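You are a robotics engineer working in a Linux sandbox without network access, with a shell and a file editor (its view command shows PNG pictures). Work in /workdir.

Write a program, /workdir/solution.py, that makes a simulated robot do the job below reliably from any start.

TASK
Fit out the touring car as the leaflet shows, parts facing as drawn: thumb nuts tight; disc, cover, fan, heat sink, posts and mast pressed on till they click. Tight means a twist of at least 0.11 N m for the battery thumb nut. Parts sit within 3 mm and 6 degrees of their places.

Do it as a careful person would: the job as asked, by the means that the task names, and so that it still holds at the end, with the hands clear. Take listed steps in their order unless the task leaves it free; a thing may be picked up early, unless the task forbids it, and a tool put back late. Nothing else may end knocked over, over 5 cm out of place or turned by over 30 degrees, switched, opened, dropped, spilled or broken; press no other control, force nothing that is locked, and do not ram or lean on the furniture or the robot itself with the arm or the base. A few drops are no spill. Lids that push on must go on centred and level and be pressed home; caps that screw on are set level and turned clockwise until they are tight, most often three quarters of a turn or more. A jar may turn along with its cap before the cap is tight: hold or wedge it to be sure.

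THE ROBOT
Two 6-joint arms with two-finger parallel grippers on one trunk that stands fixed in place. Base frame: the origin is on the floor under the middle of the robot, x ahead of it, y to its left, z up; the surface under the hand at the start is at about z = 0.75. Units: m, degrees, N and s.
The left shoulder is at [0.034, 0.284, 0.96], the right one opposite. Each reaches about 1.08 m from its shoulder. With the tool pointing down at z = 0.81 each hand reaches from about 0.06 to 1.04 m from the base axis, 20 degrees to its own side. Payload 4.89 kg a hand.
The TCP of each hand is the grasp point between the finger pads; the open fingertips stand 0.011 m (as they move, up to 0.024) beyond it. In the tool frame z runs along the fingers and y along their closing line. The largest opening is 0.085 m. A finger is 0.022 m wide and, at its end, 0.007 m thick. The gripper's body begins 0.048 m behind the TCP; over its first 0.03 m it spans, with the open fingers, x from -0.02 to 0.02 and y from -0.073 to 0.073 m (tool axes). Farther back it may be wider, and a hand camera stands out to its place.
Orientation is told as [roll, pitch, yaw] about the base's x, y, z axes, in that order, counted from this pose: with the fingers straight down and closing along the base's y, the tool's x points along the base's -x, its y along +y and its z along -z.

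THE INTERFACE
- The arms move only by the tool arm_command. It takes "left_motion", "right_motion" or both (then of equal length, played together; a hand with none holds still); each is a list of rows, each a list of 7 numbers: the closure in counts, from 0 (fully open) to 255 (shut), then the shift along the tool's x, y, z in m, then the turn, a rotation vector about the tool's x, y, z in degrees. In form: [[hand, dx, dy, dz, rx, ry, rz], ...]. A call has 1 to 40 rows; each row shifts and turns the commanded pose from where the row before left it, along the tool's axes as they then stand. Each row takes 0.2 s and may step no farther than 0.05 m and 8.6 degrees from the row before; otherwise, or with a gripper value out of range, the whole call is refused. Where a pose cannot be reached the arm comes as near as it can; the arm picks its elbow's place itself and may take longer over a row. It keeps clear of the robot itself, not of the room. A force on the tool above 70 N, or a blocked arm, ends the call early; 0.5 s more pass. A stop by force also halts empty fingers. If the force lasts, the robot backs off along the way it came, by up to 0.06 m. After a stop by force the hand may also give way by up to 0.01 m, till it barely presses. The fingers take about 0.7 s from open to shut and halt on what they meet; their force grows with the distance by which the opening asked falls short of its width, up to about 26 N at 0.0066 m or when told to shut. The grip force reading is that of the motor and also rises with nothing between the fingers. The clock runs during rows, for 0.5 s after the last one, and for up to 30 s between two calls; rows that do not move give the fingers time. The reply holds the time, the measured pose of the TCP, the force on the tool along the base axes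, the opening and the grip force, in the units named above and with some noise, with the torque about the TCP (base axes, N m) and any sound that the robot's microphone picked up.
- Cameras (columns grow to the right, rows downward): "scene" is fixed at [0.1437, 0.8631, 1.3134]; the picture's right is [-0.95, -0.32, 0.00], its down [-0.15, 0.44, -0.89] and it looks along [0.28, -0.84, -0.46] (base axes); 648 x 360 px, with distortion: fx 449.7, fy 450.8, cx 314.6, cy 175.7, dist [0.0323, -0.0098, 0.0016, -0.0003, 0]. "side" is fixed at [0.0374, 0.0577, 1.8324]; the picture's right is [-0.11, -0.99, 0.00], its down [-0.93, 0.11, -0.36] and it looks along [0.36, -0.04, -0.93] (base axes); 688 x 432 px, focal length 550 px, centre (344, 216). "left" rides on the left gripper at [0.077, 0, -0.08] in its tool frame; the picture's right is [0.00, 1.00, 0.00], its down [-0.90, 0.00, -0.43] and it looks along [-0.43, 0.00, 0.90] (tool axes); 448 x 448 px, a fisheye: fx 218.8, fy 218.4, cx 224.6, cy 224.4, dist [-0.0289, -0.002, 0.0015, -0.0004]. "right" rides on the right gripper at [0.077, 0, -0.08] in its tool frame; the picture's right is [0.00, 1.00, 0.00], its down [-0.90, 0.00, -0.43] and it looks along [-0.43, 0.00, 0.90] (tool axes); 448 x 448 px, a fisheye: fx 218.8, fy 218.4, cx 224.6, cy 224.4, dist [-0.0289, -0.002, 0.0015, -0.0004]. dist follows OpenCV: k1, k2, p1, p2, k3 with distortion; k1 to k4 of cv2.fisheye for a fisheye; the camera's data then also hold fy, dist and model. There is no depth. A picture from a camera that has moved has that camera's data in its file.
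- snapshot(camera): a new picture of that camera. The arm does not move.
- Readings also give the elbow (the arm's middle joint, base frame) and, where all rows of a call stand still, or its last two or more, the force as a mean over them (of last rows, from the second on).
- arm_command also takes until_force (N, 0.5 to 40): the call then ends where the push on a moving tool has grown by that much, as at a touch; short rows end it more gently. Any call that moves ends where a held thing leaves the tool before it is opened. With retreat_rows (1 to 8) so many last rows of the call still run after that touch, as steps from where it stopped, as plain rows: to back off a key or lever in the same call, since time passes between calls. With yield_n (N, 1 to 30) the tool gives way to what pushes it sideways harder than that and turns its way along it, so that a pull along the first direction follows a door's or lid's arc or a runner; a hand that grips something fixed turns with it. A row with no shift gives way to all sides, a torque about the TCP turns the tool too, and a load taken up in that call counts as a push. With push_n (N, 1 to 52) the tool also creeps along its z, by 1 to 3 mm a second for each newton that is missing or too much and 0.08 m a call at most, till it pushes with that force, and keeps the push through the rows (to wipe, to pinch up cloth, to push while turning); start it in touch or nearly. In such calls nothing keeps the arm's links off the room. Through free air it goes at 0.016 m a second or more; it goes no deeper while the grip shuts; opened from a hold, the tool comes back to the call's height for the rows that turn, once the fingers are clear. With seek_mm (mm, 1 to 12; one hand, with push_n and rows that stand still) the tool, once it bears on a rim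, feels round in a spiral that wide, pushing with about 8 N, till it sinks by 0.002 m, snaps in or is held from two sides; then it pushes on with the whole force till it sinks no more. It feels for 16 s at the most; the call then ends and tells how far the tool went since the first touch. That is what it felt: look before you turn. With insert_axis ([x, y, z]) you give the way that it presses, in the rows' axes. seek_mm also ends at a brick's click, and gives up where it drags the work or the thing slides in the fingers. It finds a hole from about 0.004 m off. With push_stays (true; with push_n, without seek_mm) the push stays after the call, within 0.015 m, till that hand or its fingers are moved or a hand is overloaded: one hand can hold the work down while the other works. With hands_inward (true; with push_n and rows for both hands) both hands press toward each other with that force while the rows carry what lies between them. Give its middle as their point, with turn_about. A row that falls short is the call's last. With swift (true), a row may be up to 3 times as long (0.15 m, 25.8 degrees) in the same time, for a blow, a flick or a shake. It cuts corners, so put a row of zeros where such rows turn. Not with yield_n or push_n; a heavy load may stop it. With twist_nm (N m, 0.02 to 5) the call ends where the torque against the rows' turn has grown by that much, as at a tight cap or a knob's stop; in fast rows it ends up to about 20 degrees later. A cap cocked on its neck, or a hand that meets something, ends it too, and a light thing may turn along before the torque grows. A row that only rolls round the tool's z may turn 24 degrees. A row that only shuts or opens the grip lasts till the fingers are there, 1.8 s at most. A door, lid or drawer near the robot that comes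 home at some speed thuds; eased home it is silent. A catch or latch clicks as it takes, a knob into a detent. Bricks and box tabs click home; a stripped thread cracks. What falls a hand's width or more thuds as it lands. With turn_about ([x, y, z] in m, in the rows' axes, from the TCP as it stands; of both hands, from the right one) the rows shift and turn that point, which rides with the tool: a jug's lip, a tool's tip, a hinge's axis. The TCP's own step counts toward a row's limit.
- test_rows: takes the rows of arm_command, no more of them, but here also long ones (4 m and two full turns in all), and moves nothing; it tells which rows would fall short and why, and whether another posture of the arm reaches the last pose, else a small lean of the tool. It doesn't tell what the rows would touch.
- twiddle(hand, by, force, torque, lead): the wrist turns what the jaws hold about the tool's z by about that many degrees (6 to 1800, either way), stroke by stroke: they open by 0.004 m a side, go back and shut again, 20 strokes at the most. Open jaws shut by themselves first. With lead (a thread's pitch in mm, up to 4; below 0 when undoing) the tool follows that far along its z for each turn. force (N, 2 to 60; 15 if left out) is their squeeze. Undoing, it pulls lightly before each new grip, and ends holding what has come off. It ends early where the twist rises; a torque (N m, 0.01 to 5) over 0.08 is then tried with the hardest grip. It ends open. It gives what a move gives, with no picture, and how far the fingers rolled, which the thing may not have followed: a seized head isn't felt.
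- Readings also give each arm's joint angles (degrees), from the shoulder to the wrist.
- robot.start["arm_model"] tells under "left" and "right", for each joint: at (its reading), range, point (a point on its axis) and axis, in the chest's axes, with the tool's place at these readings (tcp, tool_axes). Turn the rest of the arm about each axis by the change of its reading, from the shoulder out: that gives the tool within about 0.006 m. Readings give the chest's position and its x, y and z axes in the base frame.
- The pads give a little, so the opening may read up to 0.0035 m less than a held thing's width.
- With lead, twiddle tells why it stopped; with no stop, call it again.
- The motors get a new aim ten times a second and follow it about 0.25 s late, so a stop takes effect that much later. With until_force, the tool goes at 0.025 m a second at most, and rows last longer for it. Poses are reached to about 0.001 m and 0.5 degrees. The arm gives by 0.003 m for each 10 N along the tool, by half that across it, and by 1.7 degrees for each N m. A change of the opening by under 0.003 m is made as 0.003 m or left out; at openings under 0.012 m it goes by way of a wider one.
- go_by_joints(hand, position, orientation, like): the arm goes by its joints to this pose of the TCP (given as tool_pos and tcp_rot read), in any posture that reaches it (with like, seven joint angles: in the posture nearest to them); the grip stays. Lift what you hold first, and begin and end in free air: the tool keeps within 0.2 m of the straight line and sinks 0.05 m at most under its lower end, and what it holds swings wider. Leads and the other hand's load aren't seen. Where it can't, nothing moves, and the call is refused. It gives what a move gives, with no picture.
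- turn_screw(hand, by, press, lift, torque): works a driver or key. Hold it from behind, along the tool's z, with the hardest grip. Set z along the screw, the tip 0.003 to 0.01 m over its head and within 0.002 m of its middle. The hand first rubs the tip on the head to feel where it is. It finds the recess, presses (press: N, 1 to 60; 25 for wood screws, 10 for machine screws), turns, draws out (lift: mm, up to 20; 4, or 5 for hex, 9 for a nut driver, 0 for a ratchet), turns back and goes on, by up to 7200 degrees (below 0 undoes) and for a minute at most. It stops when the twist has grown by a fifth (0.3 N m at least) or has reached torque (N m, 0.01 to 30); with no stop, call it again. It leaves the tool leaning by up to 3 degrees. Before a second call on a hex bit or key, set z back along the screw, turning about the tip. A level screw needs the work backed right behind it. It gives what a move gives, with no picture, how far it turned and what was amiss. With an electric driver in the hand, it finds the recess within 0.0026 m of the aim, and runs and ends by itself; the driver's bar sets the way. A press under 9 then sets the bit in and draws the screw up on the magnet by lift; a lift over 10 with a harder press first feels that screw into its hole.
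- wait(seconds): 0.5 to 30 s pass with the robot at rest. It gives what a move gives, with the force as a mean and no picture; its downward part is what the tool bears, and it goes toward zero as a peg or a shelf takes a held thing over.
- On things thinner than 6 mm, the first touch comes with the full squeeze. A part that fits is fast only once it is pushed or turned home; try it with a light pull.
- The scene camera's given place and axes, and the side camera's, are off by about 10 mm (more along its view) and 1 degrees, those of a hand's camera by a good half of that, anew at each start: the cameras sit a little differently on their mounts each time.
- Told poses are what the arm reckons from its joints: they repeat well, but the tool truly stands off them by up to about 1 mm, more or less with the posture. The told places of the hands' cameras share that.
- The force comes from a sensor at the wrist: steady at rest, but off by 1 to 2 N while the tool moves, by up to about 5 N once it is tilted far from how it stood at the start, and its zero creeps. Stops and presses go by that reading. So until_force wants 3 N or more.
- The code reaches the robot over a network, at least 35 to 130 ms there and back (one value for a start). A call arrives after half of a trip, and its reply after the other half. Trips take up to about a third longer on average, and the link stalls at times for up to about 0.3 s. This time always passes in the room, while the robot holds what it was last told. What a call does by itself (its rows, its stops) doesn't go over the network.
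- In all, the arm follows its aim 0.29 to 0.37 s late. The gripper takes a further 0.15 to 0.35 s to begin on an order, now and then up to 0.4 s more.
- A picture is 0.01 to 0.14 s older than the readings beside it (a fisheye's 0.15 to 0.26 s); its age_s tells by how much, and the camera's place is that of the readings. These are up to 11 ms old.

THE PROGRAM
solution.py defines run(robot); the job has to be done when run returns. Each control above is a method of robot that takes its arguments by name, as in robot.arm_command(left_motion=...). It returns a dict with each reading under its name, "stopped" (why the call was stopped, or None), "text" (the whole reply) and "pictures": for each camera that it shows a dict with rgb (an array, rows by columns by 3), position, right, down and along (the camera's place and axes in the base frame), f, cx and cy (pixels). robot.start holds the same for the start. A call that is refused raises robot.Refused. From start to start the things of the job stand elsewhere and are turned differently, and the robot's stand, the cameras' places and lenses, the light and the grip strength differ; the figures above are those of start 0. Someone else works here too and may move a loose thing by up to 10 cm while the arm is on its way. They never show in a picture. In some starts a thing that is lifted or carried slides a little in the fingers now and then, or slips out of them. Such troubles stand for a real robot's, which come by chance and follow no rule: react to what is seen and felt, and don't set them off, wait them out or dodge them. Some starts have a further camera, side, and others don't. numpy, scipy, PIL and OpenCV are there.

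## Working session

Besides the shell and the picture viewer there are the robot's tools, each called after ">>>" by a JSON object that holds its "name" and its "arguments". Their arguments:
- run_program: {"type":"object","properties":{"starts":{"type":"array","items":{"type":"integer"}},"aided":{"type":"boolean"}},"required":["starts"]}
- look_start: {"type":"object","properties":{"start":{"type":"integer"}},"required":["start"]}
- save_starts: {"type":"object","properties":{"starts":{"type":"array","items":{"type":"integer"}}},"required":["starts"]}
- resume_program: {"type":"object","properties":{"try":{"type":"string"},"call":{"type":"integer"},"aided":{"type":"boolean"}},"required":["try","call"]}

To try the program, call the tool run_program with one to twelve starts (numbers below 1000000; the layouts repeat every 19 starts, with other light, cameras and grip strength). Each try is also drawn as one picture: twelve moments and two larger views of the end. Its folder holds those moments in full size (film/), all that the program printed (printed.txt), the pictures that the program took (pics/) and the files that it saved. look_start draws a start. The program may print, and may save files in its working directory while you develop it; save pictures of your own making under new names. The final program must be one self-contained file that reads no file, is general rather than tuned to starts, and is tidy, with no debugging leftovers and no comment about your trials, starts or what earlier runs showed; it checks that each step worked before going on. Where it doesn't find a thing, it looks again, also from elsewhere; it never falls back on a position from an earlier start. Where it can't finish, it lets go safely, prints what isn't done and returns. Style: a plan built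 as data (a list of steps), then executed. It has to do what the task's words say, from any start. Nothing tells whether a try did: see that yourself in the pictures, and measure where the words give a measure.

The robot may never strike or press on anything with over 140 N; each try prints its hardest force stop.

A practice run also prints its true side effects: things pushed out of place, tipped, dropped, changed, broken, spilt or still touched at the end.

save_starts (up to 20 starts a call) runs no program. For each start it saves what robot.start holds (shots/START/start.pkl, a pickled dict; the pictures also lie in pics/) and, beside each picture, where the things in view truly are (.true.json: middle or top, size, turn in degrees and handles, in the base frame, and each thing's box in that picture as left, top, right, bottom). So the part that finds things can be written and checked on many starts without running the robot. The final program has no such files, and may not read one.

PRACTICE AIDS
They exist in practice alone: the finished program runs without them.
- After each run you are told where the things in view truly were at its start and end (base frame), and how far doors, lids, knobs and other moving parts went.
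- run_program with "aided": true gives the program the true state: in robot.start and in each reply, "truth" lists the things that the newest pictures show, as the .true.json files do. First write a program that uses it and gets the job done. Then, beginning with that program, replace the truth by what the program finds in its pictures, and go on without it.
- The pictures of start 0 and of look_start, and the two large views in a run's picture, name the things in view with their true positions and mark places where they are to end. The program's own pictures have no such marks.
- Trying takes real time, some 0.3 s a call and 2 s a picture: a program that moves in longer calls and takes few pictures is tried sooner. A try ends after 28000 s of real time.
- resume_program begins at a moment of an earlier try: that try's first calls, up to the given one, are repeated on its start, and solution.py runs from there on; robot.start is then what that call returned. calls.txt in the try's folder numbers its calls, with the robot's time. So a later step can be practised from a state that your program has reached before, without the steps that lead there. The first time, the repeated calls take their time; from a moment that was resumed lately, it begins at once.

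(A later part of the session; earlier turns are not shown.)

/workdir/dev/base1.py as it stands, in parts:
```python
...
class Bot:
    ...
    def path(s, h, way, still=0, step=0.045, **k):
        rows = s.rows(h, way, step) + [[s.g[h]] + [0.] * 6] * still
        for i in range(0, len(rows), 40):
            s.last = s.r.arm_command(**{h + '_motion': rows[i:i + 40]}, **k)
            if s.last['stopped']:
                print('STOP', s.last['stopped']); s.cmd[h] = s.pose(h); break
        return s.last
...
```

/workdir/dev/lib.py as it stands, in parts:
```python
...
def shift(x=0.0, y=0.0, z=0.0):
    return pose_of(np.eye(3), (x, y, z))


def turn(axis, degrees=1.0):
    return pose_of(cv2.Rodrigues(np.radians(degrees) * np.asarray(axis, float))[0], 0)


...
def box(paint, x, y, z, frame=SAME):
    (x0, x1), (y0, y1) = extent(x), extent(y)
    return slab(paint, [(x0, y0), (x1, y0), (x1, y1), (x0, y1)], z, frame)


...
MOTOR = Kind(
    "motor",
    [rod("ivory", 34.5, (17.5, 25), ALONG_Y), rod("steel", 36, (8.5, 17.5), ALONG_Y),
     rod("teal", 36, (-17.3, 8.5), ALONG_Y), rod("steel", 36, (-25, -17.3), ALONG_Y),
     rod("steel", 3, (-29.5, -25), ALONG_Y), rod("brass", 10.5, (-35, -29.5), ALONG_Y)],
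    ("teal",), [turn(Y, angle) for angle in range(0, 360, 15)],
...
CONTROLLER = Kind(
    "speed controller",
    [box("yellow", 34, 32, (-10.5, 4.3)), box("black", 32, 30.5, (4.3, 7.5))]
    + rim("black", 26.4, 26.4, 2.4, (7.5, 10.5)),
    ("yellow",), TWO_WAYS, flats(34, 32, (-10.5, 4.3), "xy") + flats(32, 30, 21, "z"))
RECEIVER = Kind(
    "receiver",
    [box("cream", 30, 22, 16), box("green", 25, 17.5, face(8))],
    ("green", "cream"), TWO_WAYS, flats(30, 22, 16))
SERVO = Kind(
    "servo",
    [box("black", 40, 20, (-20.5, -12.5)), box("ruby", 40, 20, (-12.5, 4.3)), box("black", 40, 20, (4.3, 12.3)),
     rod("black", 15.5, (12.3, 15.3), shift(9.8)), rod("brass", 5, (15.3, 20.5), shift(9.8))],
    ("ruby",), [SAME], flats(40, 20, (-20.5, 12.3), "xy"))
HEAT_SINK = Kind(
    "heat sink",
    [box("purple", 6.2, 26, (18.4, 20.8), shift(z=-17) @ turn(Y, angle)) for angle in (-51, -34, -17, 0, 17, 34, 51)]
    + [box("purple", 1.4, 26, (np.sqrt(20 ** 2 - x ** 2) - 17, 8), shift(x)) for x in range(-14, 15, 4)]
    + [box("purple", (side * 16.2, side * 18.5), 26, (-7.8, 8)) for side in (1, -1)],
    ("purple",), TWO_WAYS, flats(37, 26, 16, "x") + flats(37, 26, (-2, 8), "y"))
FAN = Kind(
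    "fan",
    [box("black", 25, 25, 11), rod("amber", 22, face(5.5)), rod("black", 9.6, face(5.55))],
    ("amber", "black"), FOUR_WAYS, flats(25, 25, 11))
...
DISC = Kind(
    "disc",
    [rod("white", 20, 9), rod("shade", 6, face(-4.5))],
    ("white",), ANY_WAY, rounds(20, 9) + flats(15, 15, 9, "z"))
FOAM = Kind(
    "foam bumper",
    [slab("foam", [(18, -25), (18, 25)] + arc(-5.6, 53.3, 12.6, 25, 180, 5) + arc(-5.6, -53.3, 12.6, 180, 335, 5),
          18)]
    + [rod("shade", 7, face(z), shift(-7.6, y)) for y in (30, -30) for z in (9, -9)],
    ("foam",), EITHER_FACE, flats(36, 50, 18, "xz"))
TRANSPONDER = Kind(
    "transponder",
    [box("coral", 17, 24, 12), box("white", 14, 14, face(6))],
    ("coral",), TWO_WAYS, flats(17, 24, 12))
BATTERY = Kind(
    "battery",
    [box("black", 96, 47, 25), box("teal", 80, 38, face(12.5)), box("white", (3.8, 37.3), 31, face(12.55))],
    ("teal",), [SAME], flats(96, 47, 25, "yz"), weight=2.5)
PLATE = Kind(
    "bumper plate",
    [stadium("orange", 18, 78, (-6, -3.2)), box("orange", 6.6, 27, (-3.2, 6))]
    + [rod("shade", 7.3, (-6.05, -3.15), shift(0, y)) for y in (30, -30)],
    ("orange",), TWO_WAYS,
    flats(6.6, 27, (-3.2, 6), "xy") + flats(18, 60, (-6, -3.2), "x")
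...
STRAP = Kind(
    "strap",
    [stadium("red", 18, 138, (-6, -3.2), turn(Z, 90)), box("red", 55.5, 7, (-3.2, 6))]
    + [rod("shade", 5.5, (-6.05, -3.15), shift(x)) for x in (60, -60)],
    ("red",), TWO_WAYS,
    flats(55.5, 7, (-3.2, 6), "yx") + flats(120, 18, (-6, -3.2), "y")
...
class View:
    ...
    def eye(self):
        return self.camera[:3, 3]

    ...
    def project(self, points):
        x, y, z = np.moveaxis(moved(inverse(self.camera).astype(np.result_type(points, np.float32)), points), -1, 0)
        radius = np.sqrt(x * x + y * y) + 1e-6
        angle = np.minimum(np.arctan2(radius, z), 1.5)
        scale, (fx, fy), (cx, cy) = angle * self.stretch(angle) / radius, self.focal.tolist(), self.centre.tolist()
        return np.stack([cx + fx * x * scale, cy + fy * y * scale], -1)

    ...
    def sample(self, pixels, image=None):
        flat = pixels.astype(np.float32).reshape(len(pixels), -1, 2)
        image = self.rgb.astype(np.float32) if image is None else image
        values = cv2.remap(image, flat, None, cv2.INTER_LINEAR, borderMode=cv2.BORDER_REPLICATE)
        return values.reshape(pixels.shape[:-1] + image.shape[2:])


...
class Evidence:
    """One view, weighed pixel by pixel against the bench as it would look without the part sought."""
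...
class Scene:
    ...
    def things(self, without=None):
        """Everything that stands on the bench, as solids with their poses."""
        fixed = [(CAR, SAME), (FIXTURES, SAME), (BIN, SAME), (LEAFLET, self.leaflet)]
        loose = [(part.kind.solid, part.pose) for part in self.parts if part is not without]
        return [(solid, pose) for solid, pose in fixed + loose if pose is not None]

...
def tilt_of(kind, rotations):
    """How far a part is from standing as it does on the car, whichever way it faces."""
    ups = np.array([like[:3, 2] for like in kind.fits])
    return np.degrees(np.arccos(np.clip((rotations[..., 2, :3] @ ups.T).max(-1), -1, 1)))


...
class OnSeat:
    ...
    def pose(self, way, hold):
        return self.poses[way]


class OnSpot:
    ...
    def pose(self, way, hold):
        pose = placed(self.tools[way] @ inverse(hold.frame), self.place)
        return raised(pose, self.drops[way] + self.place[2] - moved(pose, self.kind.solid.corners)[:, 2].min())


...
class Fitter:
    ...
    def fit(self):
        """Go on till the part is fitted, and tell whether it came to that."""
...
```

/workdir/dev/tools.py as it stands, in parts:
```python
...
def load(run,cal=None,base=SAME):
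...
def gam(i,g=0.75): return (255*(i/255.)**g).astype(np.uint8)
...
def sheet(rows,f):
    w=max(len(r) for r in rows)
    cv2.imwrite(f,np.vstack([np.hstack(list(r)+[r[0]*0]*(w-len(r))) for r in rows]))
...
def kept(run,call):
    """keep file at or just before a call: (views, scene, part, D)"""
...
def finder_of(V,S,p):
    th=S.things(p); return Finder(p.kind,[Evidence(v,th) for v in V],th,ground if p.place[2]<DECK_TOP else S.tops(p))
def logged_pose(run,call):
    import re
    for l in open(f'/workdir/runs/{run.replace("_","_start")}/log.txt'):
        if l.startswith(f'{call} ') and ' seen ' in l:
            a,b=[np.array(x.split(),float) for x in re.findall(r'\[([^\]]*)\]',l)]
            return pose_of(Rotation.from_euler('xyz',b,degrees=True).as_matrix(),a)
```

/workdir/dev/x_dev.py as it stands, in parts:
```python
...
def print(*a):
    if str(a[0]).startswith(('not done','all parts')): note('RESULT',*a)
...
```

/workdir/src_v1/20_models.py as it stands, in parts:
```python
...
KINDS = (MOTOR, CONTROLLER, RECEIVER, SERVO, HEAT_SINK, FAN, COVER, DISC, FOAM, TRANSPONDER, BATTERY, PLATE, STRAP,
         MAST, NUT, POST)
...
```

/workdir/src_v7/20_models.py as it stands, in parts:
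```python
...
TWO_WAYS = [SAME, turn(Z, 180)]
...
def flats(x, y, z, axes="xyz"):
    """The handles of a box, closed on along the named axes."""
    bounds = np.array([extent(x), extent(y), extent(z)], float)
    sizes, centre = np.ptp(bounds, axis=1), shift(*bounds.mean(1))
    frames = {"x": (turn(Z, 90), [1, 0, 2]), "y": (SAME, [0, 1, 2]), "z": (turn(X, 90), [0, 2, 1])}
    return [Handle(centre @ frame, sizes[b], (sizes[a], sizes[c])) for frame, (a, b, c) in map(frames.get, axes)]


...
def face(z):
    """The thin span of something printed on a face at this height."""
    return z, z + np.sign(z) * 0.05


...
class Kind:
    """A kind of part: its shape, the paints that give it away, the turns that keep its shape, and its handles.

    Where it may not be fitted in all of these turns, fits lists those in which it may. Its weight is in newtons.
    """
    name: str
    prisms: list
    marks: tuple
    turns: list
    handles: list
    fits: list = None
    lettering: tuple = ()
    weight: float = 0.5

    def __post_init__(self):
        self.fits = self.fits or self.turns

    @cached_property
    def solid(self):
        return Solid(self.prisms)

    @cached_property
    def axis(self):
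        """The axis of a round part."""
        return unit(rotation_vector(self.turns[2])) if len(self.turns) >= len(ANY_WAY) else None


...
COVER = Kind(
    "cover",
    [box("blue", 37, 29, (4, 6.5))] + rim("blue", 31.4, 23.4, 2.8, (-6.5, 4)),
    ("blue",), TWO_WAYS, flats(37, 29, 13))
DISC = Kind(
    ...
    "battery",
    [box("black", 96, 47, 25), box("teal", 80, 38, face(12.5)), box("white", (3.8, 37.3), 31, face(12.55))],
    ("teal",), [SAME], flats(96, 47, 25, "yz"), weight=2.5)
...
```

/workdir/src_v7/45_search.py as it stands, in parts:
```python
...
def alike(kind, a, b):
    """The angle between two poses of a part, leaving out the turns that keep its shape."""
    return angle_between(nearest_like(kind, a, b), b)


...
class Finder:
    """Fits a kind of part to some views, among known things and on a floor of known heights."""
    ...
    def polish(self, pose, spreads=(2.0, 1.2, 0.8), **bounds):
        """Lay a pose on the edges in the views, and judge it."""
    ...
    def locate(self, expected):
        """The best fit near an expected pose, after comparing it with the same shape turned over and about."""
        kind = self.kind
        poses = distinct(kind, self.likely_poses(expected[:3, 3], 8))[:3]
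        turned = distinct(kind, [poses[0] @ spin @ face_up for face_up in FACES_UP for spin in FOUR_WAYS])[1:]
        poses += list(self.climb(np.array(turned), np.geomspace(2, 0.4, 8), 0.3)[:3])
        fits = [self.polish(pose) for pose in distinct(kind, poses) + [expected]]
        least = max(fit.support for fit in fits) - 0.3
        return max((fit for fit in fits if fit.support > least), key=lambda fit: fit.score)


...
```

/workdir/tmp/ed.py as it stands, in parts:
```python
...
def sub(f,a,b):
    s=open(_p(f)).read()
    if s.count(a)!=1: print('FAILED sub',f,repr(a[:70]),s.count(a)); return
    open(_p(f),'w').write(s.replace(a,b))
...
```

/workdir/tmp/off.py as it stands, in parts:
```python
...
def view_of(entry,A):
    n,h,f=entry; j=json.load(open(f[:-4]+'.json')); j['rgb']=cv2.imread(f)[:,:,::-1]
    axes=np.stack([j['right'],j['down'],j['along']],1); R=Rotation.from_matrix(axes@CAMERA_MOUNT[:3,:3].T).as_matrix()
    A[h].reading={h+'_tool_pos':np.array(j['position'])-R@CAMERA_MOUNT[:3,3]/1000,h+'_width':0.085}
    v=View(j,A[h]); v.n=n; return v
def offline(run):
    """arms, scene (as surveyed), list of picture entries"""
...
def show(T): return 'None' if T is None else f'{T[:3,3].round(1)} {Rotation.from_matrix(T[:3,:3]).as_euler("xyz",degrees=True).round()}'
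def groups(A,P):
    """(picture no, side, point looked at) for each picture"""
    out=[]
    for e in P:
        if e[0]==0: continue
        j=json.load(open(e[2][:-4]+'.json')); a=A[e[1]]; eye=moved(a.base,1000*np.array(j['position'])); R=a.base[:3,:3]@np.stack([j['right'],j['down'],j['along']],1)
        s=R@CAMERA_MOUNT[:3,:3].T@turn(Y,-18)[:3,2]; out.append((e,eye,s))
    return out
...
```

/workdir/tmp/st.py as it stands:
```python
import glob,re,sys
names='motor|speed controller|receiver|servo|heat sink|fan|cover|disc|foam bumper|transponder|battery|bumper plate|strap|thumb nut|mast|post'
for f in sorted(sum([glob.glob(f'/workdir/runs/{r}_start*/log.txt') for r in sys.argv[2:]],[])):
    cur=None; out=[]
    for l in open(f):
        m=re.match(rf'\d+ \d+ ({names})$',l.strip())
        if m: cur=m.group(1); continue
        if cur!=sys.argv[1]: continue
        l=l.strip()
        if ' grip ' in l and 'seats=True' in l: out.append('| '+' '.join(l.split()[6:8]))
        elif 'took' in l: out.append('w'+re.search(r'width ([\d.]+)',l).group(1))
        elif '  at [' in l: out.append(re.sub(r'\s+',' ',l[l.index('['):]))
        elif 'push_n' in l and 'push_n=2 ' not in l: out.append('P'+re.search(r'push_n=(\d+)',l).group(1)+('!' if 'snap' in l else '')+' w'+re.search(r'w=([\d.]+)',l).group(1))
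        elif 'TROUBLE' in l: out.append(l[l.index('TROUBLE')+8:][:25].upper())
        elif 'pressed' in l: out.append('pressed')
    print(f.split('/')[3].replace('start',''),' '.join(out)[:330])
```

View /workdir/tmp/o.png

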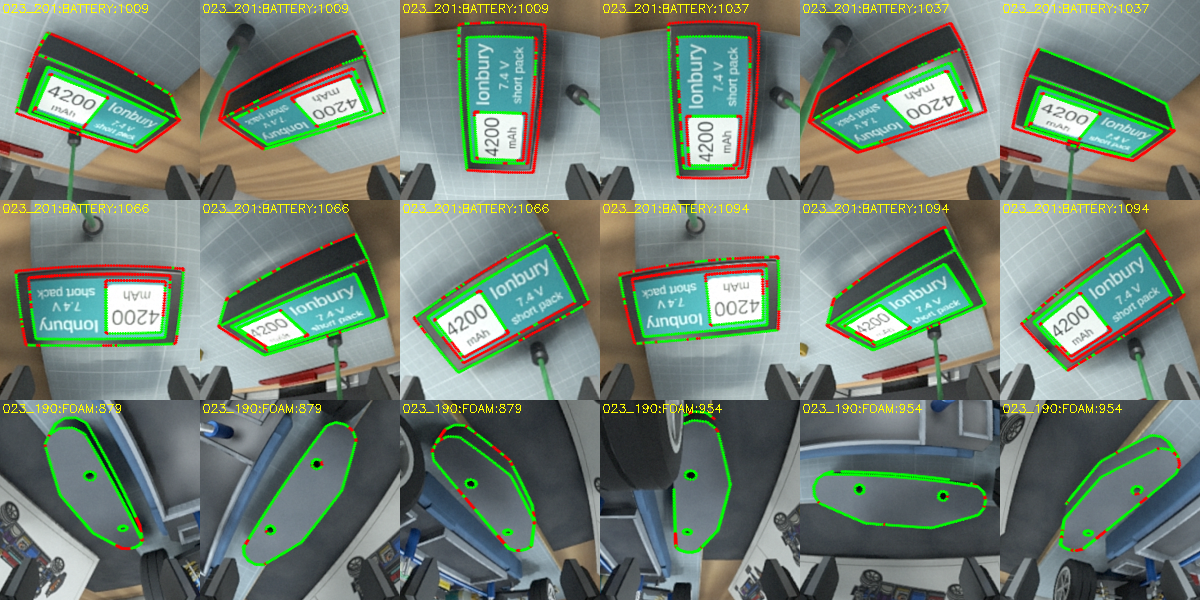

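```bash
cd /workdir; f=$(ls shots/11/pics/*.true.json | head -1); python3 -c "
import json,glob,collections
print(json.dumps(json.load(open('$f')))[:700])
S=collections.defaultdict(lambda:collections.defaultdict(set))
for f in glob.glob('shots/*/pics/*.true.json'):
    j=json.load(open(f)); L=j if isinstance(j,list) else j.get('things',j)
    for t in L: S[t['name']][str(t.get('size'))].add(int(f.split('/')[1]))
for k,v in S.items():
    print(k,len(v),[(s,sorted(n)[:4]) for s,n in list(v.items())[:4]])
" | cut -c1-420; grep -h -A8 " battery$" runs/0{16,18,22}_start*/log.txt | grep took | awk '{print $7}' | tr '\n' ' '; python3 tmp/st.py battery 016 018 022 | grep -i "_30\|_49"
```

```text
{"time_s": 0.0, "things": [{"name": "car servo", "centre": [0.671, 0.2, 0.77], "size": [0.04, 0.02, 0.041], "yaw": 78.0, "tilt": 0, "foot_top_z": [0.75, 0.791], "box": [206, 200, 230, 214]}, {"name": "car receiver", "centre": [0.321, 0.363, 0.758], "size": [0.03, 0.022, 0.016], "yaw": -20.0, "tilt": 0, "foot_top_z": [0.75, 0.766], "box": [293, 26, 320, 46]}, {"name": "car speed controller", "centre": [0.662, 0.128, 0
car servo 1 [('[0.04, 0.02, 0.041]', [0, 1, 2, 3])]
car receiver 1 [('[0.03, 0.022, 0.016]', [0, 1, 2, 3])]
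car speed controller 1 [('[0.034, 0.032, 0.021]', [0, 1, 2, 3])]
car motor 1 [('[0.036, 0.06, 0.036]', [0, 1, 2, 3])]
race battery 1 [('[0.096, 0.047, 0.025]', [0, 1, 2, 3])]
battery strap 1 [('[0.138, 0.018, 0.012]', [0, 1, 2, 3])]
foam bumper 1 [('[0.036, 0.132, 0.018]', [0, 1, 2, 3])]
bumper plate 1 [('[0.018, 0.078, 0.012]', [0, 1, 2, 3])]
lap transponder 1 [('[0.017, 0.024, 0.012]', [0, 1, 2, 3])]
servo disc 1 [('[0.02, 0.02, 0.009]', [0, 1, 2, 3])]
receiver cover 1 [('[0.037, 0.029, 0.013]', [0, 1, 2, 3])]
cooling fan 1 [('[0.025, 0.025, 0.011]', [0, 1, 2, 3])]
motor heat sink 1 [('[0.037, 0.026, 0.016]', [0, 1, 2, 3])]
battery thumb nut 1 [('[0.016, 0.016, 0.011]', [0, 1, 2, 3])]
body shell post 1 [('[0.014, 0.014, 0.046]', [0, 1, 2, 3])]
47.5/47.0 47.6/47.0 47.6/47.0 47.3/47.0 47.4/47.0 47.7/47.0 47.3/47.0 47.1/47.0 47.7/47.0 47.7/47.0 47.1/47.0 47.5/47.0 47.2/47.0 47.7/47.0 47.3/47.0 47.1/47.0 47.6/47.0 47.6/47.0 47.7/47.0 47.5/47.0 47.4/47.0 47.6/47.0 47.3/47.0 47.7/47.0 47.5/47.0 47.6/47.0 47.2/47.0 47.1/47.0 47.3/47.0 47.6/47.0 47.7/47.0 47.1/47.0 47.6/47.0 47.2/47.0 47.1/47.0 016_30 | 15/15 w47+10/10 w47.7 [-0.1 0.6 0.9]
018_30 | 16/15 w47+10/10 w47.7 [-0.5 -0.2 5.2] P10 w47.4 [-0.8 1. -0.7]
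```

>>> {"name": "save_starts", "arguments": {"starts": [201,190,193,197,208,220,239,500,1001,2002,3003,12345,54321,99999,123456,500000,654321,777777,900001,999999]}}

```text
shots/201: start.pkl, pics/000_scene.true.json, pics/000_right.true.json, pics/000_left.true.json, pics/000_side.true.json
shots/190: start.pkl, pics/000_scene.true.json, pics/000_right.true.json, pics/000_left.true.json, pics/000_side.true.json
shots/193: start.pkl, pics/000_scene.true.json, pics/000_right.true.json, pics/000_left.true.json, pics/000_side.true.json
shots/197: start.pkl, pics/000_scene.true.json, pics/000_right.true.json, pics/000_left.true.json, pics/000_side.true.json
shots/208: start.pkl, pics/000_scene.true.json, pics/000_right.true.json, pics/000_left.true.json, pics/000_side.true.json
shots/220: start.pkl, pics/000_scene.true.json, pics/000_right.true.json, pics/000_left.true.json, pics/000_side.true.json
shots/239: start.pkl, pics/000_scene.true.json, pics/000_right.true.json, pics/000_left.true.json, pics/000_side.true.json
shots/500: start.pkl, pics/000_scene.true.json, pics/000_right.true.json, pics/000_left.true.json, pics/000_side.true.json
shots/1001: start.pkl, pics/000_scene.true.json, pics/000_right.true.json, pics/000_left.true.json, pics/000_side.true.json
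shots/2002: start.pkl, pics/000_scene.true.json, pics/000_right.true.json, pics/000_left.true.json, pics/000_side.true.json
shots/3003: start.pkl, pics/000_scene.true.json, pics/000_right.true.json, pics/000_left.true.json, pics/000_side.true.json
shots/12345: start.pkl, pics/000_scene.true.json, pics/000_right.true.json, pics/000_left.true.json, pics/000_side.true.json
shots/54321: start.pkl, pics/000_scene.true.json, pics/000_right.true.json, pics/000_left.true.json, pics/000_side.true.json
shots/99999: start.pkl, pics/000_scene.true.json, pics/000_right.true.json, pics/000_left.true.json, pics/000_side.true.json
shots/123456: start.pkl, pics/000_scene.true.json, pics/000_right.true.json, pics/000_left.true.json, pics/000_side.true.json
shots/500000: start.pkl, pics/000_scene.true.json, pics/000_right.true.json, pics/000_left.true.json, pics/000_side.true.json
shots/654321: start.pkl, pics/000_scene.true.json, pics/000_right.true.json, pics/000_left.true.json, pics/000_side.true.json
shots/777777: start.pkl, pics/000_scene.true.json, pics/000_right.true.json, pics/000_left.true.json, pics/000_side.true.json
shots/900001: start.pkl, pics/000_scene.true.json, pics/000_right.true.json, pics/000_left.true.json, pics/000_side.true.json
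shots/999999: start.pkl, pics/000_scene.true.json, pics/000_right.true.json, pics/000_left.true.json, pics/000_side.true.json
```

```bash
cd /workdir; cat > tmp/sizes.py <<'E'
import json,glob,collections
S=collections.defaultdict(lambda:collections.defaultdict(set))
for f in glob.glob('shots/*/pics/*.true.json'):
    for t in json.load(open(f))['things']: S[t['name']][str(t.get('size'))].add(int(f.split('/')[1]))
for k,v in S.items():
    print(k,len(v),[(s,len(n),sorted(n)[-4:]) for s,n in list(v.items())[:6]])
E
python3 tmp/sizes.py | cut -c1-400
```

```text
car servo 1 [('[0.04, 0.02, 0.041]', 59, [654321, 777777, 900001, 999999])]
car receiver 1 [('[0.03, 0.022, 0.016]', 59, [654321, 777777, 900001, 999999])]
car speed controller 1 [('[0.034, 0.032, 0.021]', 59, [654321, 777777, 900001, 999999])]
car motor 1 [('[0.036, 0.06, 0.036]', 59, [654321, 777777, 900001, 999999])]
race battery 1 [('[0.096, 0.047, 0.025]', 59, [654321, 777777, 900001, 999999])]
battery strap 1 [('[0.138, 0.018, 0.012]', 59, [654321, 777777, 900001, 999999])]
foam bumper 1 [('[0.036, 0.132, 0.018]', 59, [654321, 777777, 900001, 999999])]
bumper plate 1 [('[0.018, 0.078, 0.012]', 59, [654321, 777777, 900001, 999999])]
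lap transponder 1 [('[0.017, 0.024, 0.012]', 59, [654321, 777777, 900001, 999999])]
servo disc 1 [('[0.02, 0.02, 0.009]', 59, [654321, 777777, 900001, 999999])]
receiver cover 1 [('[0.037, 0.029, 0.013]', 59, [654321, 777777, 900001, 999999])]
cooling fan 1 [('[0.025, 0.025, 0.011]', 59, [654321, 777777, 900001, 999999])]
motor heat sink 1 [('[0.037, 0.026, 0.016]', 59, [654321, 777777, 900001, 999999])]
battery thumb nut 1 [('[0.016, 0.016, 0.011]', 59, [654321, 777777, 900001, 999999])]
body shell post 1 [('[0.014, 0.014, 0.046]', 59, [654321, 777777, 900001, 999999])]
```

```bash
cd /workdir; cat > tmp/rect.py <<'E'
from off import *
ims=[]
for run,n,c in (('023_201',1009,(-351,55)),('023_201',1066,(-351,60)),('023_201',1154,(0,-33)),('023_208',642,(0,-33))):
    A,S,P=offline(run); G=[g for g in groups(A,P) if g[0][0]>=n][:3]
    for g in G:
        v=view_of(g[0],A); z=25 if c[0] else 54
        u,w=np.meshgrid(np.arange(-60,60,0.3),np.arange(36,-36,-0.3)); im=gam(v.sample(v.project(np.stack([u+c[0],w+c[1],0*u+z],-1)))[:,:,::-1].clip(0,255)).copy()
        cv2.rectangle(im,(int(12/.3),int(12.5/.3)),(int(108/.3),int(59.5/.3)),(0,0,255)); cv2.putText(im,f'{run} {v.n}',(2,12),0,.4,(0,255,255)); ims.append(im)
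sheet([ims[i:i+3] for i in range(0,len(ims),3)],'tmp/o.png')
E
./py tmp/rect.py
```

```text
(no output)
```

View /workdir/tmp/o.png

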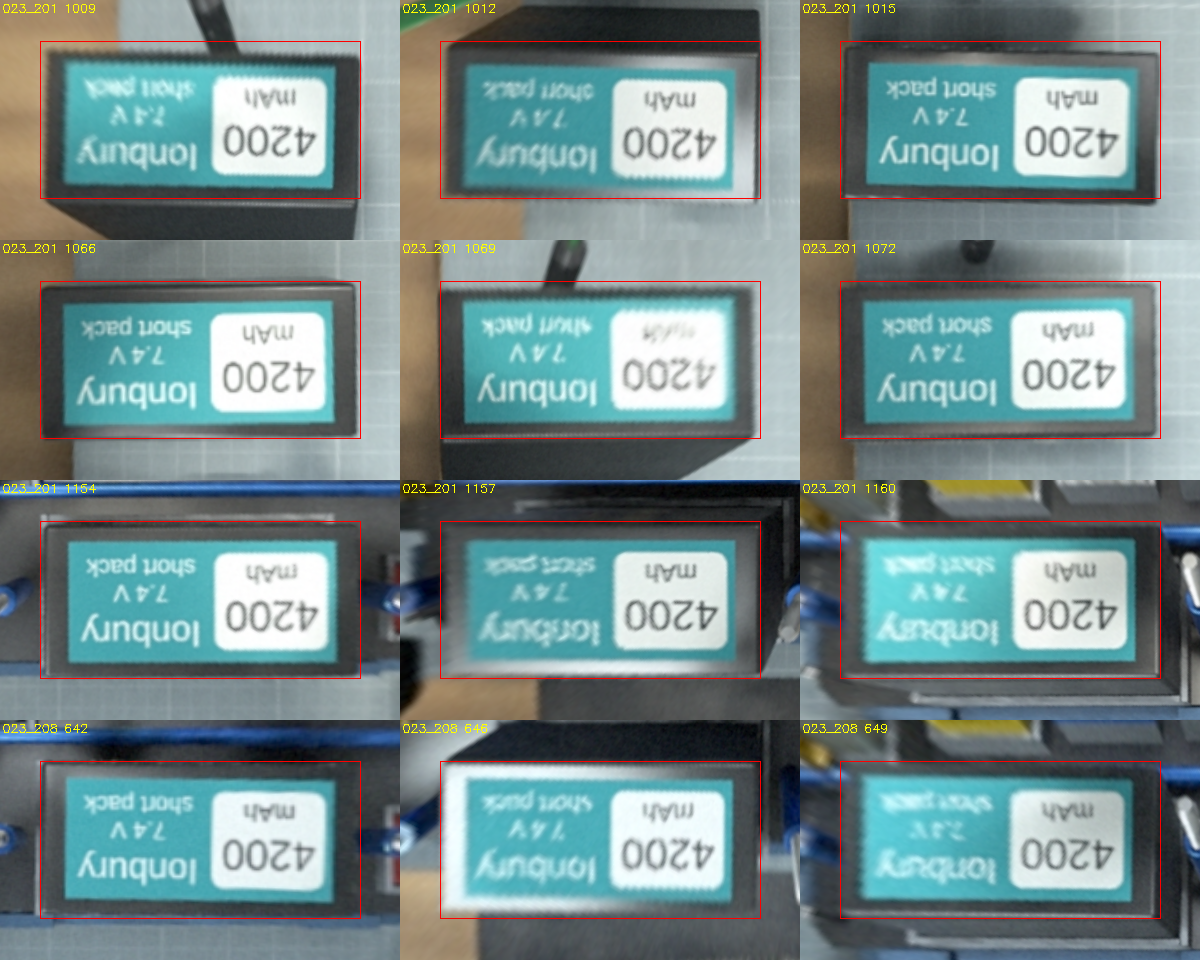

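```bash
cd /workdir; PYTHONPATH=tmp python3 - <<'E'
from ed import *
sub('20_models.py','box("teal", 80, 38, face(12.5)), box("white", (3.8, 37.3), 31, face(12.55))','box("teal", 80, 36.4, face(12.5)), box("white", (3.8, 37.3), 29, face(12.55))')
# twin
sub('20_models.py','''    Where it may not be fitted in all of these turns, fits lists those in which it may. Its weight is in newtons.
''','''    Where it may not be fitted in all of these turns, fits lists those in which it may. A twin is a turn that
    keeps its outline and colours but not its shape. Its weight is in newtons.
''')
sub('20_models.py','''    fits: list = None
''','''    fits: list = None
    twin: np.ndarray = None
''')
sub('20_models.py','''("blue",), TWO_WAYS, flats(37, 29, 13))''','''("blue",), TWO_WAYS, flats(37, 29, 13), twin=turn(X, 180))''')
sub('45_search.py','''        return max((fit for fit in fits if fit.support > least), key=lambda fit: fit.score)
''','''        best = max((fit for fit in fits if fit.support > least), key=lambda fit: fit.score)
        if kind.twin is None:
            return best
        return max((best, self.polish(best.pose @ kind.twin, ())),
                   key=lambda fit: fit.found - 0.3 * fit.edges + 4 * (alike(kind, fit.pose, expected) < 45))
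''')
E
cat > tmp/flip2.py <<'E'
from off import *
out=[]
def test(tag,F,T,truth=''):
    best=F.locate(T); a,b=best,F.polish(best.pose@COVER.twin,())
    m=(a.found-0.3*a.edges)-(b.found-0.3*b.edges)
    print(tag,f'tilt {tilt_of(COVER,a.pose):.0f} margin {m:.0f} de {a.edges-b.edges:.0f} df {a.found-b.found:.0f}',truth,flush=True)
if sys.argv[1]=='f':
  for run,ns in (('023_201',(396,426,455,484,529,695,1658,1714,1816,1844)),('023_190',(476,503,532,561,590,636,802,1741))):
    A,S,P=offline(run)
    for n in ns:
        G=[g for g in groups(A,P) if g[0][0]>=n][:3]
        M=sum(np.eye(3)-np.outer(s,s) for _,_,s in G); c=np.linalg.lstsq(M,sum((np.eye(3)-np.outer(s,s))@e for _,e,s in G),rcond=None)[0]
        V=[view_of(g[0],A) for g in G]; th=S.things()[:4]; test(f'{run}:{n}',Finder(COVER,[Evidence(v,th) for v in V],th,ground),shift(*c)@turn(Y,90))
else:
  for d in sorted(glob.glob('/workdir/runs/022_start*')+glob.glob('/workdir/runs/018_start*')):
    for f in sorted(glob.glob(d+'/keep/*_close.pkl')):
        D=pickle.load(open(f,'rb'))
        if D['kind']!=KINDS.index(COVER): continue
        run=os.path.basename(d).replace('start',''); V,S,p,D=kept(run,os.path.basename(f)[:4])
        tr=[t for t in (D['truth']['things'] if isinstance(D['truth'],dict) else D['truth'] or []) if t['name']=='receiver cover']
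        test(f'{run}:{os.path.basename(f)[:4]}',finder_of(V,S,p),p.pose@turn(Y,90),tr and tr[0]['tilt'])
E
./all2 tmp/flip2.py f d
```

```text
023_201:396 tilt 32 margin 16 de -78 df -8 
023_201:426 tilt 180 margin 34 de 81 df 59 
023_201:455 tilt 89 margin 14 de -17 df 9 
023_201:484 tilt 179 margin 39 de 94 df 68 
023_201:529 tilt 179 margin 29 de 95 df 57 
023_201:695 tilt 89 margin 14 de -16 df 10 
023_201:1658 tilt 89 margin 15 de -16 df 10 
023_201:1714 tilt 90 margin 3 de 8 df 5 
023_201:1816 tilt 90 margin 2 de 8 df 5 
023_201:1844 tilt 1 margin 24 de -84 df -1 
023_190:476 tilt 0 margin 26 de -100 df -4 
023_190:503 tilt 90 margin 16 de -13 df 12 
023_190:532 tilt 180 margin 29 de 87 df 56 
023_190:561 tilt 89 margin 6 de 31 df 15 
023_190:590 tilt 180 margin 29 de 93 df 57 
023_190:636 tilt 179 margin 17 de 86 df 42 
023_190:802 tilt 180 margin 34 de 83 df 59 
023_190:1741 tilt 90 margin 7 de 33 df 17 
018_23:0339 tilt 1 margin 25 de -92 df -2 0
018_23:0363 tilt 1 margin 25 de -81 df 1 0
018_3:0352 tilt 0 margin 23 de -81 df -1 0
018_30:0368 tilt 32 margin 19 de -75 df -3 32
018_30:0397 tilt 90 margin 15 de -6 df 14 90
018_30:0426 tilt 1 margin 23 de -86 df -3 0
018_31:0512 tilt 1 margin 27 de -88 df 1 0
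018_36:0425 tilt 2 margin 16 de -55 df -0 0
018_36:0454 tilt 1 margin 22 de -78 df -1 0
018_38:0387 tilt 0 margin 20 de -81 df -4 0
018_39:0426 tilt 1 margin 23 de -81 df -1 0
018_40:0369 tilt 29 margin 9 de -64 df -10 0
018_40:0390 tilt 0 margin 22 de -78 df -1 0
018_43:0367 tilt 1 margin 24 de -82 df -1 0
018_45:0368 tilt 27 margin 22 de -83 df -3 27
018_54:0367 tilt 1 margin 12 de -42 df -1 0
018_54:0394 tilt 1 margin 24 de -36 df 13 0
018_54:0423 tilt 0 margin 23 de -38 df 11 0
018_54:0452 tilt 1 margin 20 de -35 df 10 0
018_54:0481 tilt 1 margin 18 de -45 df 4 0
018_54:0510 tilt 1 margin 15 de -46 df 1 0
018_54:0539 tilt 0 margin 19 de -35 df 8 0
018_54:0568 tilt 1 margin 28 de -93 df -0 0
018_56:0438 tilt 0 margin 25 de -96 df -3 0
022_42:0338 tilt 1 margin 24 de -90 df -3 0
022_44:0365 tilt 2 margin 23 de -85 df -3 0
022_46:0338 tilt 36 margin 37 de -23 df 31 37
022_46:0368 tilt 1 margin 28 de -87 df 2 0
022_47:0399 tilt 1 margin 23 de -80 df -1 0
022_48:0439 tilt 1 margin 19 de -75 df -3 0
022_51:0366 tilt 1 margin 19 de -69 df -1 0
022_52:0427 tilt 1 margin 19 de -72 df -2 0
022_53:0388 tilt 1 margin 21 de -80 df -3 0
022_55:0611 tilt 1 margin 19 de -65 df -1 0
022_55:0640 tilt 1 margin 21 de -85 df -4 0
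022_62:0371 tilt 1 margin 31 de -105 df -1 0
022_62:0395 tilt 31 margin 24 de -108 df -9 0
022_73:0367 tilt 1 margin 15 de -56 df -2 0
022_73:0396 tilt 1 margin 25 de -90 df -3 0
022_75:0420 tilt 2 margin 26 de -86 df 0 0
```

```bash
cd /workdir; sed -n '/^def logged_pose/,/^def [a-k]/p' dev/tools.py | head -14; cat > tmp/flip3.py <<'E'
from off import *
import collections
N={MOTOR:'car motor',CONTROLLER:'car speed controller',RECEIVER:'car receiver',SERVO:'car servo',HEAT_SINK:'motor heat sink',FAN:'cooling fan',COVER:'receiver cover',DISC:'servo disc',FOAM:'foam bumper',TRANSPONDER:'lap transponder',BATTERY:'race battery',PLATE:'bumper plate',STRAP:'battery strap'}
C=collections.Counter()
for d in sorted(glob.glob('/workdir/runs/022_start*')+glob.glob('/workdir/runs/018_start*')):
    run=os.path.basename(d).replace('start','')
    for f in sorted(glob.glob(d+'/keep/*_close.pkl')):
        D=pickle.load(open(f,'rb')); k=KINDS[D['kind']]
        if k not in N: continue
        T=logged_pose(run,int(os.path.basename(f)[:4]))
        tr=[t for t in (D['truth']['things'] if isinstance(D['truth'],dict) else D['truth'] or []) if t['name']==N[k]]
        if T is None or not tr: continue
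        t=tr[0]['tilt']; mine=np.degrees(np.arccos(np.clip(T[2,2],-1,1)))
        e=abs(mine-t) if k is not FOAM else min(abs(mine-t),abs(180-mine-t))
        C[k.name,'all']+=1; C[k.name,'over']+=t>120; C[k.name,'side']+=60<t<=120
        if e>8 and k is not MOTOR or e>14: print(run,os.path.basename(f)[:4],k.name,'truth',t,'mine',round(mine),show(T))
print({k.name:(C[k.name,'all'],C[k.name,'side'],C[k.name,'over']) for k in N})
E
./py tmp/flip3.py
```

```text
def logged_pose(run,call):
    import re
    for l in open(f'/workdir/runs/{run.replace("_","_start")}/log.txt'):
        if l.startswith(f'{call} ') and ' seen ' in l:
            a,b=[np.array(x.split(),float) for x in re.findall(r'\[([^\]]*)\]',l)]
            return pose_of(Rotation.from_euler('xyz',b,degrees=True).as_matrix(),a)
018_23 0142 motor truth 0 mine 34 [-73.2  32.4  47.7] [  0. -34.   0.]
018_3 0104 motor truth 0 mine 21 [-73.7  32.6  47.2] [ 1. 21.  0.]
018_3 0603 transponder truth 90 mine 157 [-181.2  136.9    6.3] [-180.  -23.   93.]
018_3 0628 transponder truth 90 mine 102 [-178.5  139.5   11.1] [157. -77. -66.]
018_3 0649 transponder truth 90 mine 143 [-412.5   26.1   -7.6] [177. -37. 178.]
018_3 0663 transponder truth 90 mine 164 [-410.2   26.3   -6.2] [178. -16. 178.]
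018_30 0368 cover truth 32 mine 148 [ 232.5 -118.6    0.2] [-150.   12.  -21.]
018_31 0109 motor truth 155 mine 15 [-220.3 -173.7    2.6] [  1. -15.  74.]
018_31 0138 motor truth 106 mine 19 [-260.4   64.    18.5] [ 0. 19. 90.]
018_38 0112 motor truth 0 mine 140 [-359.2  181.2   18.7] [180. -40.  -5.]
018_38 0192 receiver truth 90 mine 175 [227.9 211.9  -8.7] [175.   0.   0.]
018_40 0112 motor truth 105 mine 6 [-225.9 -164.     2.6] [ -1.  -6. -27.]
018_40 0141 motor truth 15 mine 178 [-339.4  -55.2   18.3] [-180.    2.   59.]
018_40 0369 cover truth 0 mine 141 [266.  -47.8  25.2] [-141.    3. -112.]
018_43 0112 motor truth 19 mine 65 [-289.5 -134.7   10.3] [39. 57. 34.]
018_45 0142 motor truth 0 mine 59 [-72.1  32.6  47.6] [ 1. 59.  0.]
018_54 0112 motor truth 0 mine 17 [-303.2 -162.7    2.6] [ 0. 17. 88.]
018_56 0112 motor truth 0 mine 92 [-240.6    1.7   18.4] [-178.  -88.   55.]
018_56 0142 motor truth 0 mine 177 [-71.9  32.6  47.6] [-180.   -3. -179.]
018_56 0531 foam bumper truth 0 mine 110 [244.4  11.3  48.6] [-116.   40.  143.]
018_56 0615 foam bumper truth 0 mine 12 [-565.4 -460.4   -3.9] [ -6.  10. -27.]
018_56 0693 foam bumper truth 0 mine 54 [ 109.  -197.9   19.4] [  -7.   54. -103.]
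018_56 0705 foam bumper truth 0 mine 123 [ 111.7 -197.    18.7] [175.  57. -99.]
018_56 0717 foam bumper truth 0 mine 125 [ 110.7 -198.    19.1] [ 171.   54. -105.]
018_56 0729 foam bumper truth 0 mine 121 [ 111.5 -197.5   17.3] [ 168.   58. -107.]
018_56 0741 foam bumper truth 0 mine 87 [ 124.7 -199.7   17.5] [ -15.   87. -105.]
018_56 0753 foam bumper truth 0 mine 88 [ 126.1 -199.4   15.3] [ 46.  87. 136.]
018_56 0765 foam bumper truth 0 mine 108 [ 122.  -194.9    8.3] [-144.   67.  125.]
018_56 1127 foam bumper truth 0 mine 93 [ 114.7 -199.1   19.8] [115. -82. -31.]
018_56 1140 foam bumper truth 0 mine 58 [ 112.5 -197.9   16.8] [ 24. -55.  59.]
018_56 1152 foam bumper truth 0 mine 61 [ 110.4 -210.9   16.2] [ 15. -60.  59.]
018_56 1164 foam bumper truth 0 mine 96 [ 103.3 -197.3   20.5] [-122.  -78. -148.]
018_56 1176 foam bumper truth 0 mine 72 [ 128.2 -194.4   20. ] [ 29. -69.  53.]
018_56 1188 foam bumper truth 0 mine 73 [ 128.3 -192.3   23. ] [ 20. -72.  64.]
018_56 1200 foam bumper truth 0 mine 36 [ 112.5 -205.2   22.7] [ 17. -32.  57.]
022_42 0112 motor truth 0 mine 171 [-245.3  193.5   18.6] [180.  -9.  25.]
022_42 0395 disc truth 0 mine 91 [ 189.8 -102.3    3.6] [-91.  -1.  -3.]
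022_44 0279 heat sink truth 0 mine 70 [-264.8 -133.     7.6] [64. 37. 46.]
022_47 0112 motor truth 85 mine 178 [-246.6   76.2   19.1] [-180.   -2.   89.]
022_47 0141 motor truth 0 mine 179 [-348.1    5.2   18.9] [180.   1. 180.]
022_48 0109 motor truth 0 mine 178 [-431.8  124.4    2.7] [180.  -2.  98.]
022_48 0587 transponder truth 90 mine 136 [-324.4  214.1   -1.5] [-138.  -15.   66.]
022_48 0608 transponder truth 90 mine 116 [-176.9   12.     9.9] [-179.   64.  178.]
022_48 0635 transponder truth 90 mine 108 [-178.4   15.1    7.3] [-176.   72. -179.]
022_52 0112 motor truth 112 mine 12 [-312.5 -170.2    2.7] [  0. -12.  29.]
022_52 0331 heat sink truth 0 mine 178 [-446.3   73.7   -7.2] [-178.    1.   36.]
022_53 0112 motor truth 111 mine 7 [-281.7 -202.1    3. ] [-0. -7. 78.]
022_53 0182 speed controller truth 0 mine 16 [25.6 99.1 15. ] [   4.  -16. -160.]
022_55 0154 motor truth 0 mine 176 [-448.2   -7.5    2.6] [180.   4. -13.]
022_55 0184 motor truth 0 mine 180 [-448.7  -10.1    2.7] [180.   0. -13.]
022_73 0462 foam bumper truth 0 mine 94 [ 125.7 -190.3   21.8] [-175.  -86.  -94.]
022_73 0475 foam bumper truth 0 mine 68 [ 103.7 -187.2   17.8] [-30. -64. 124.]
022_75 0112 motor truth 0 mine 145 [-240.4    2.3   18.3] [180. -35.  56.]
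{'motor': (56, 5, 1), 'speed controller': (60, 3, 0), 'receiver': (59, 3, 1), 'servo': (61, 12, 0), 'heat sink': (26, 1, 0), 'fan': (27, 3, 0), 'cover': (40, 1, 0), 'disc': (31, 4, 3), 'foam bumper': (88, 2, 3), 'transponder': (65, 9, 0), 'battery': (52, 0, 0), 'bumper plate': (47, 0, 1), 'strap': (51, 0, 0)}
```

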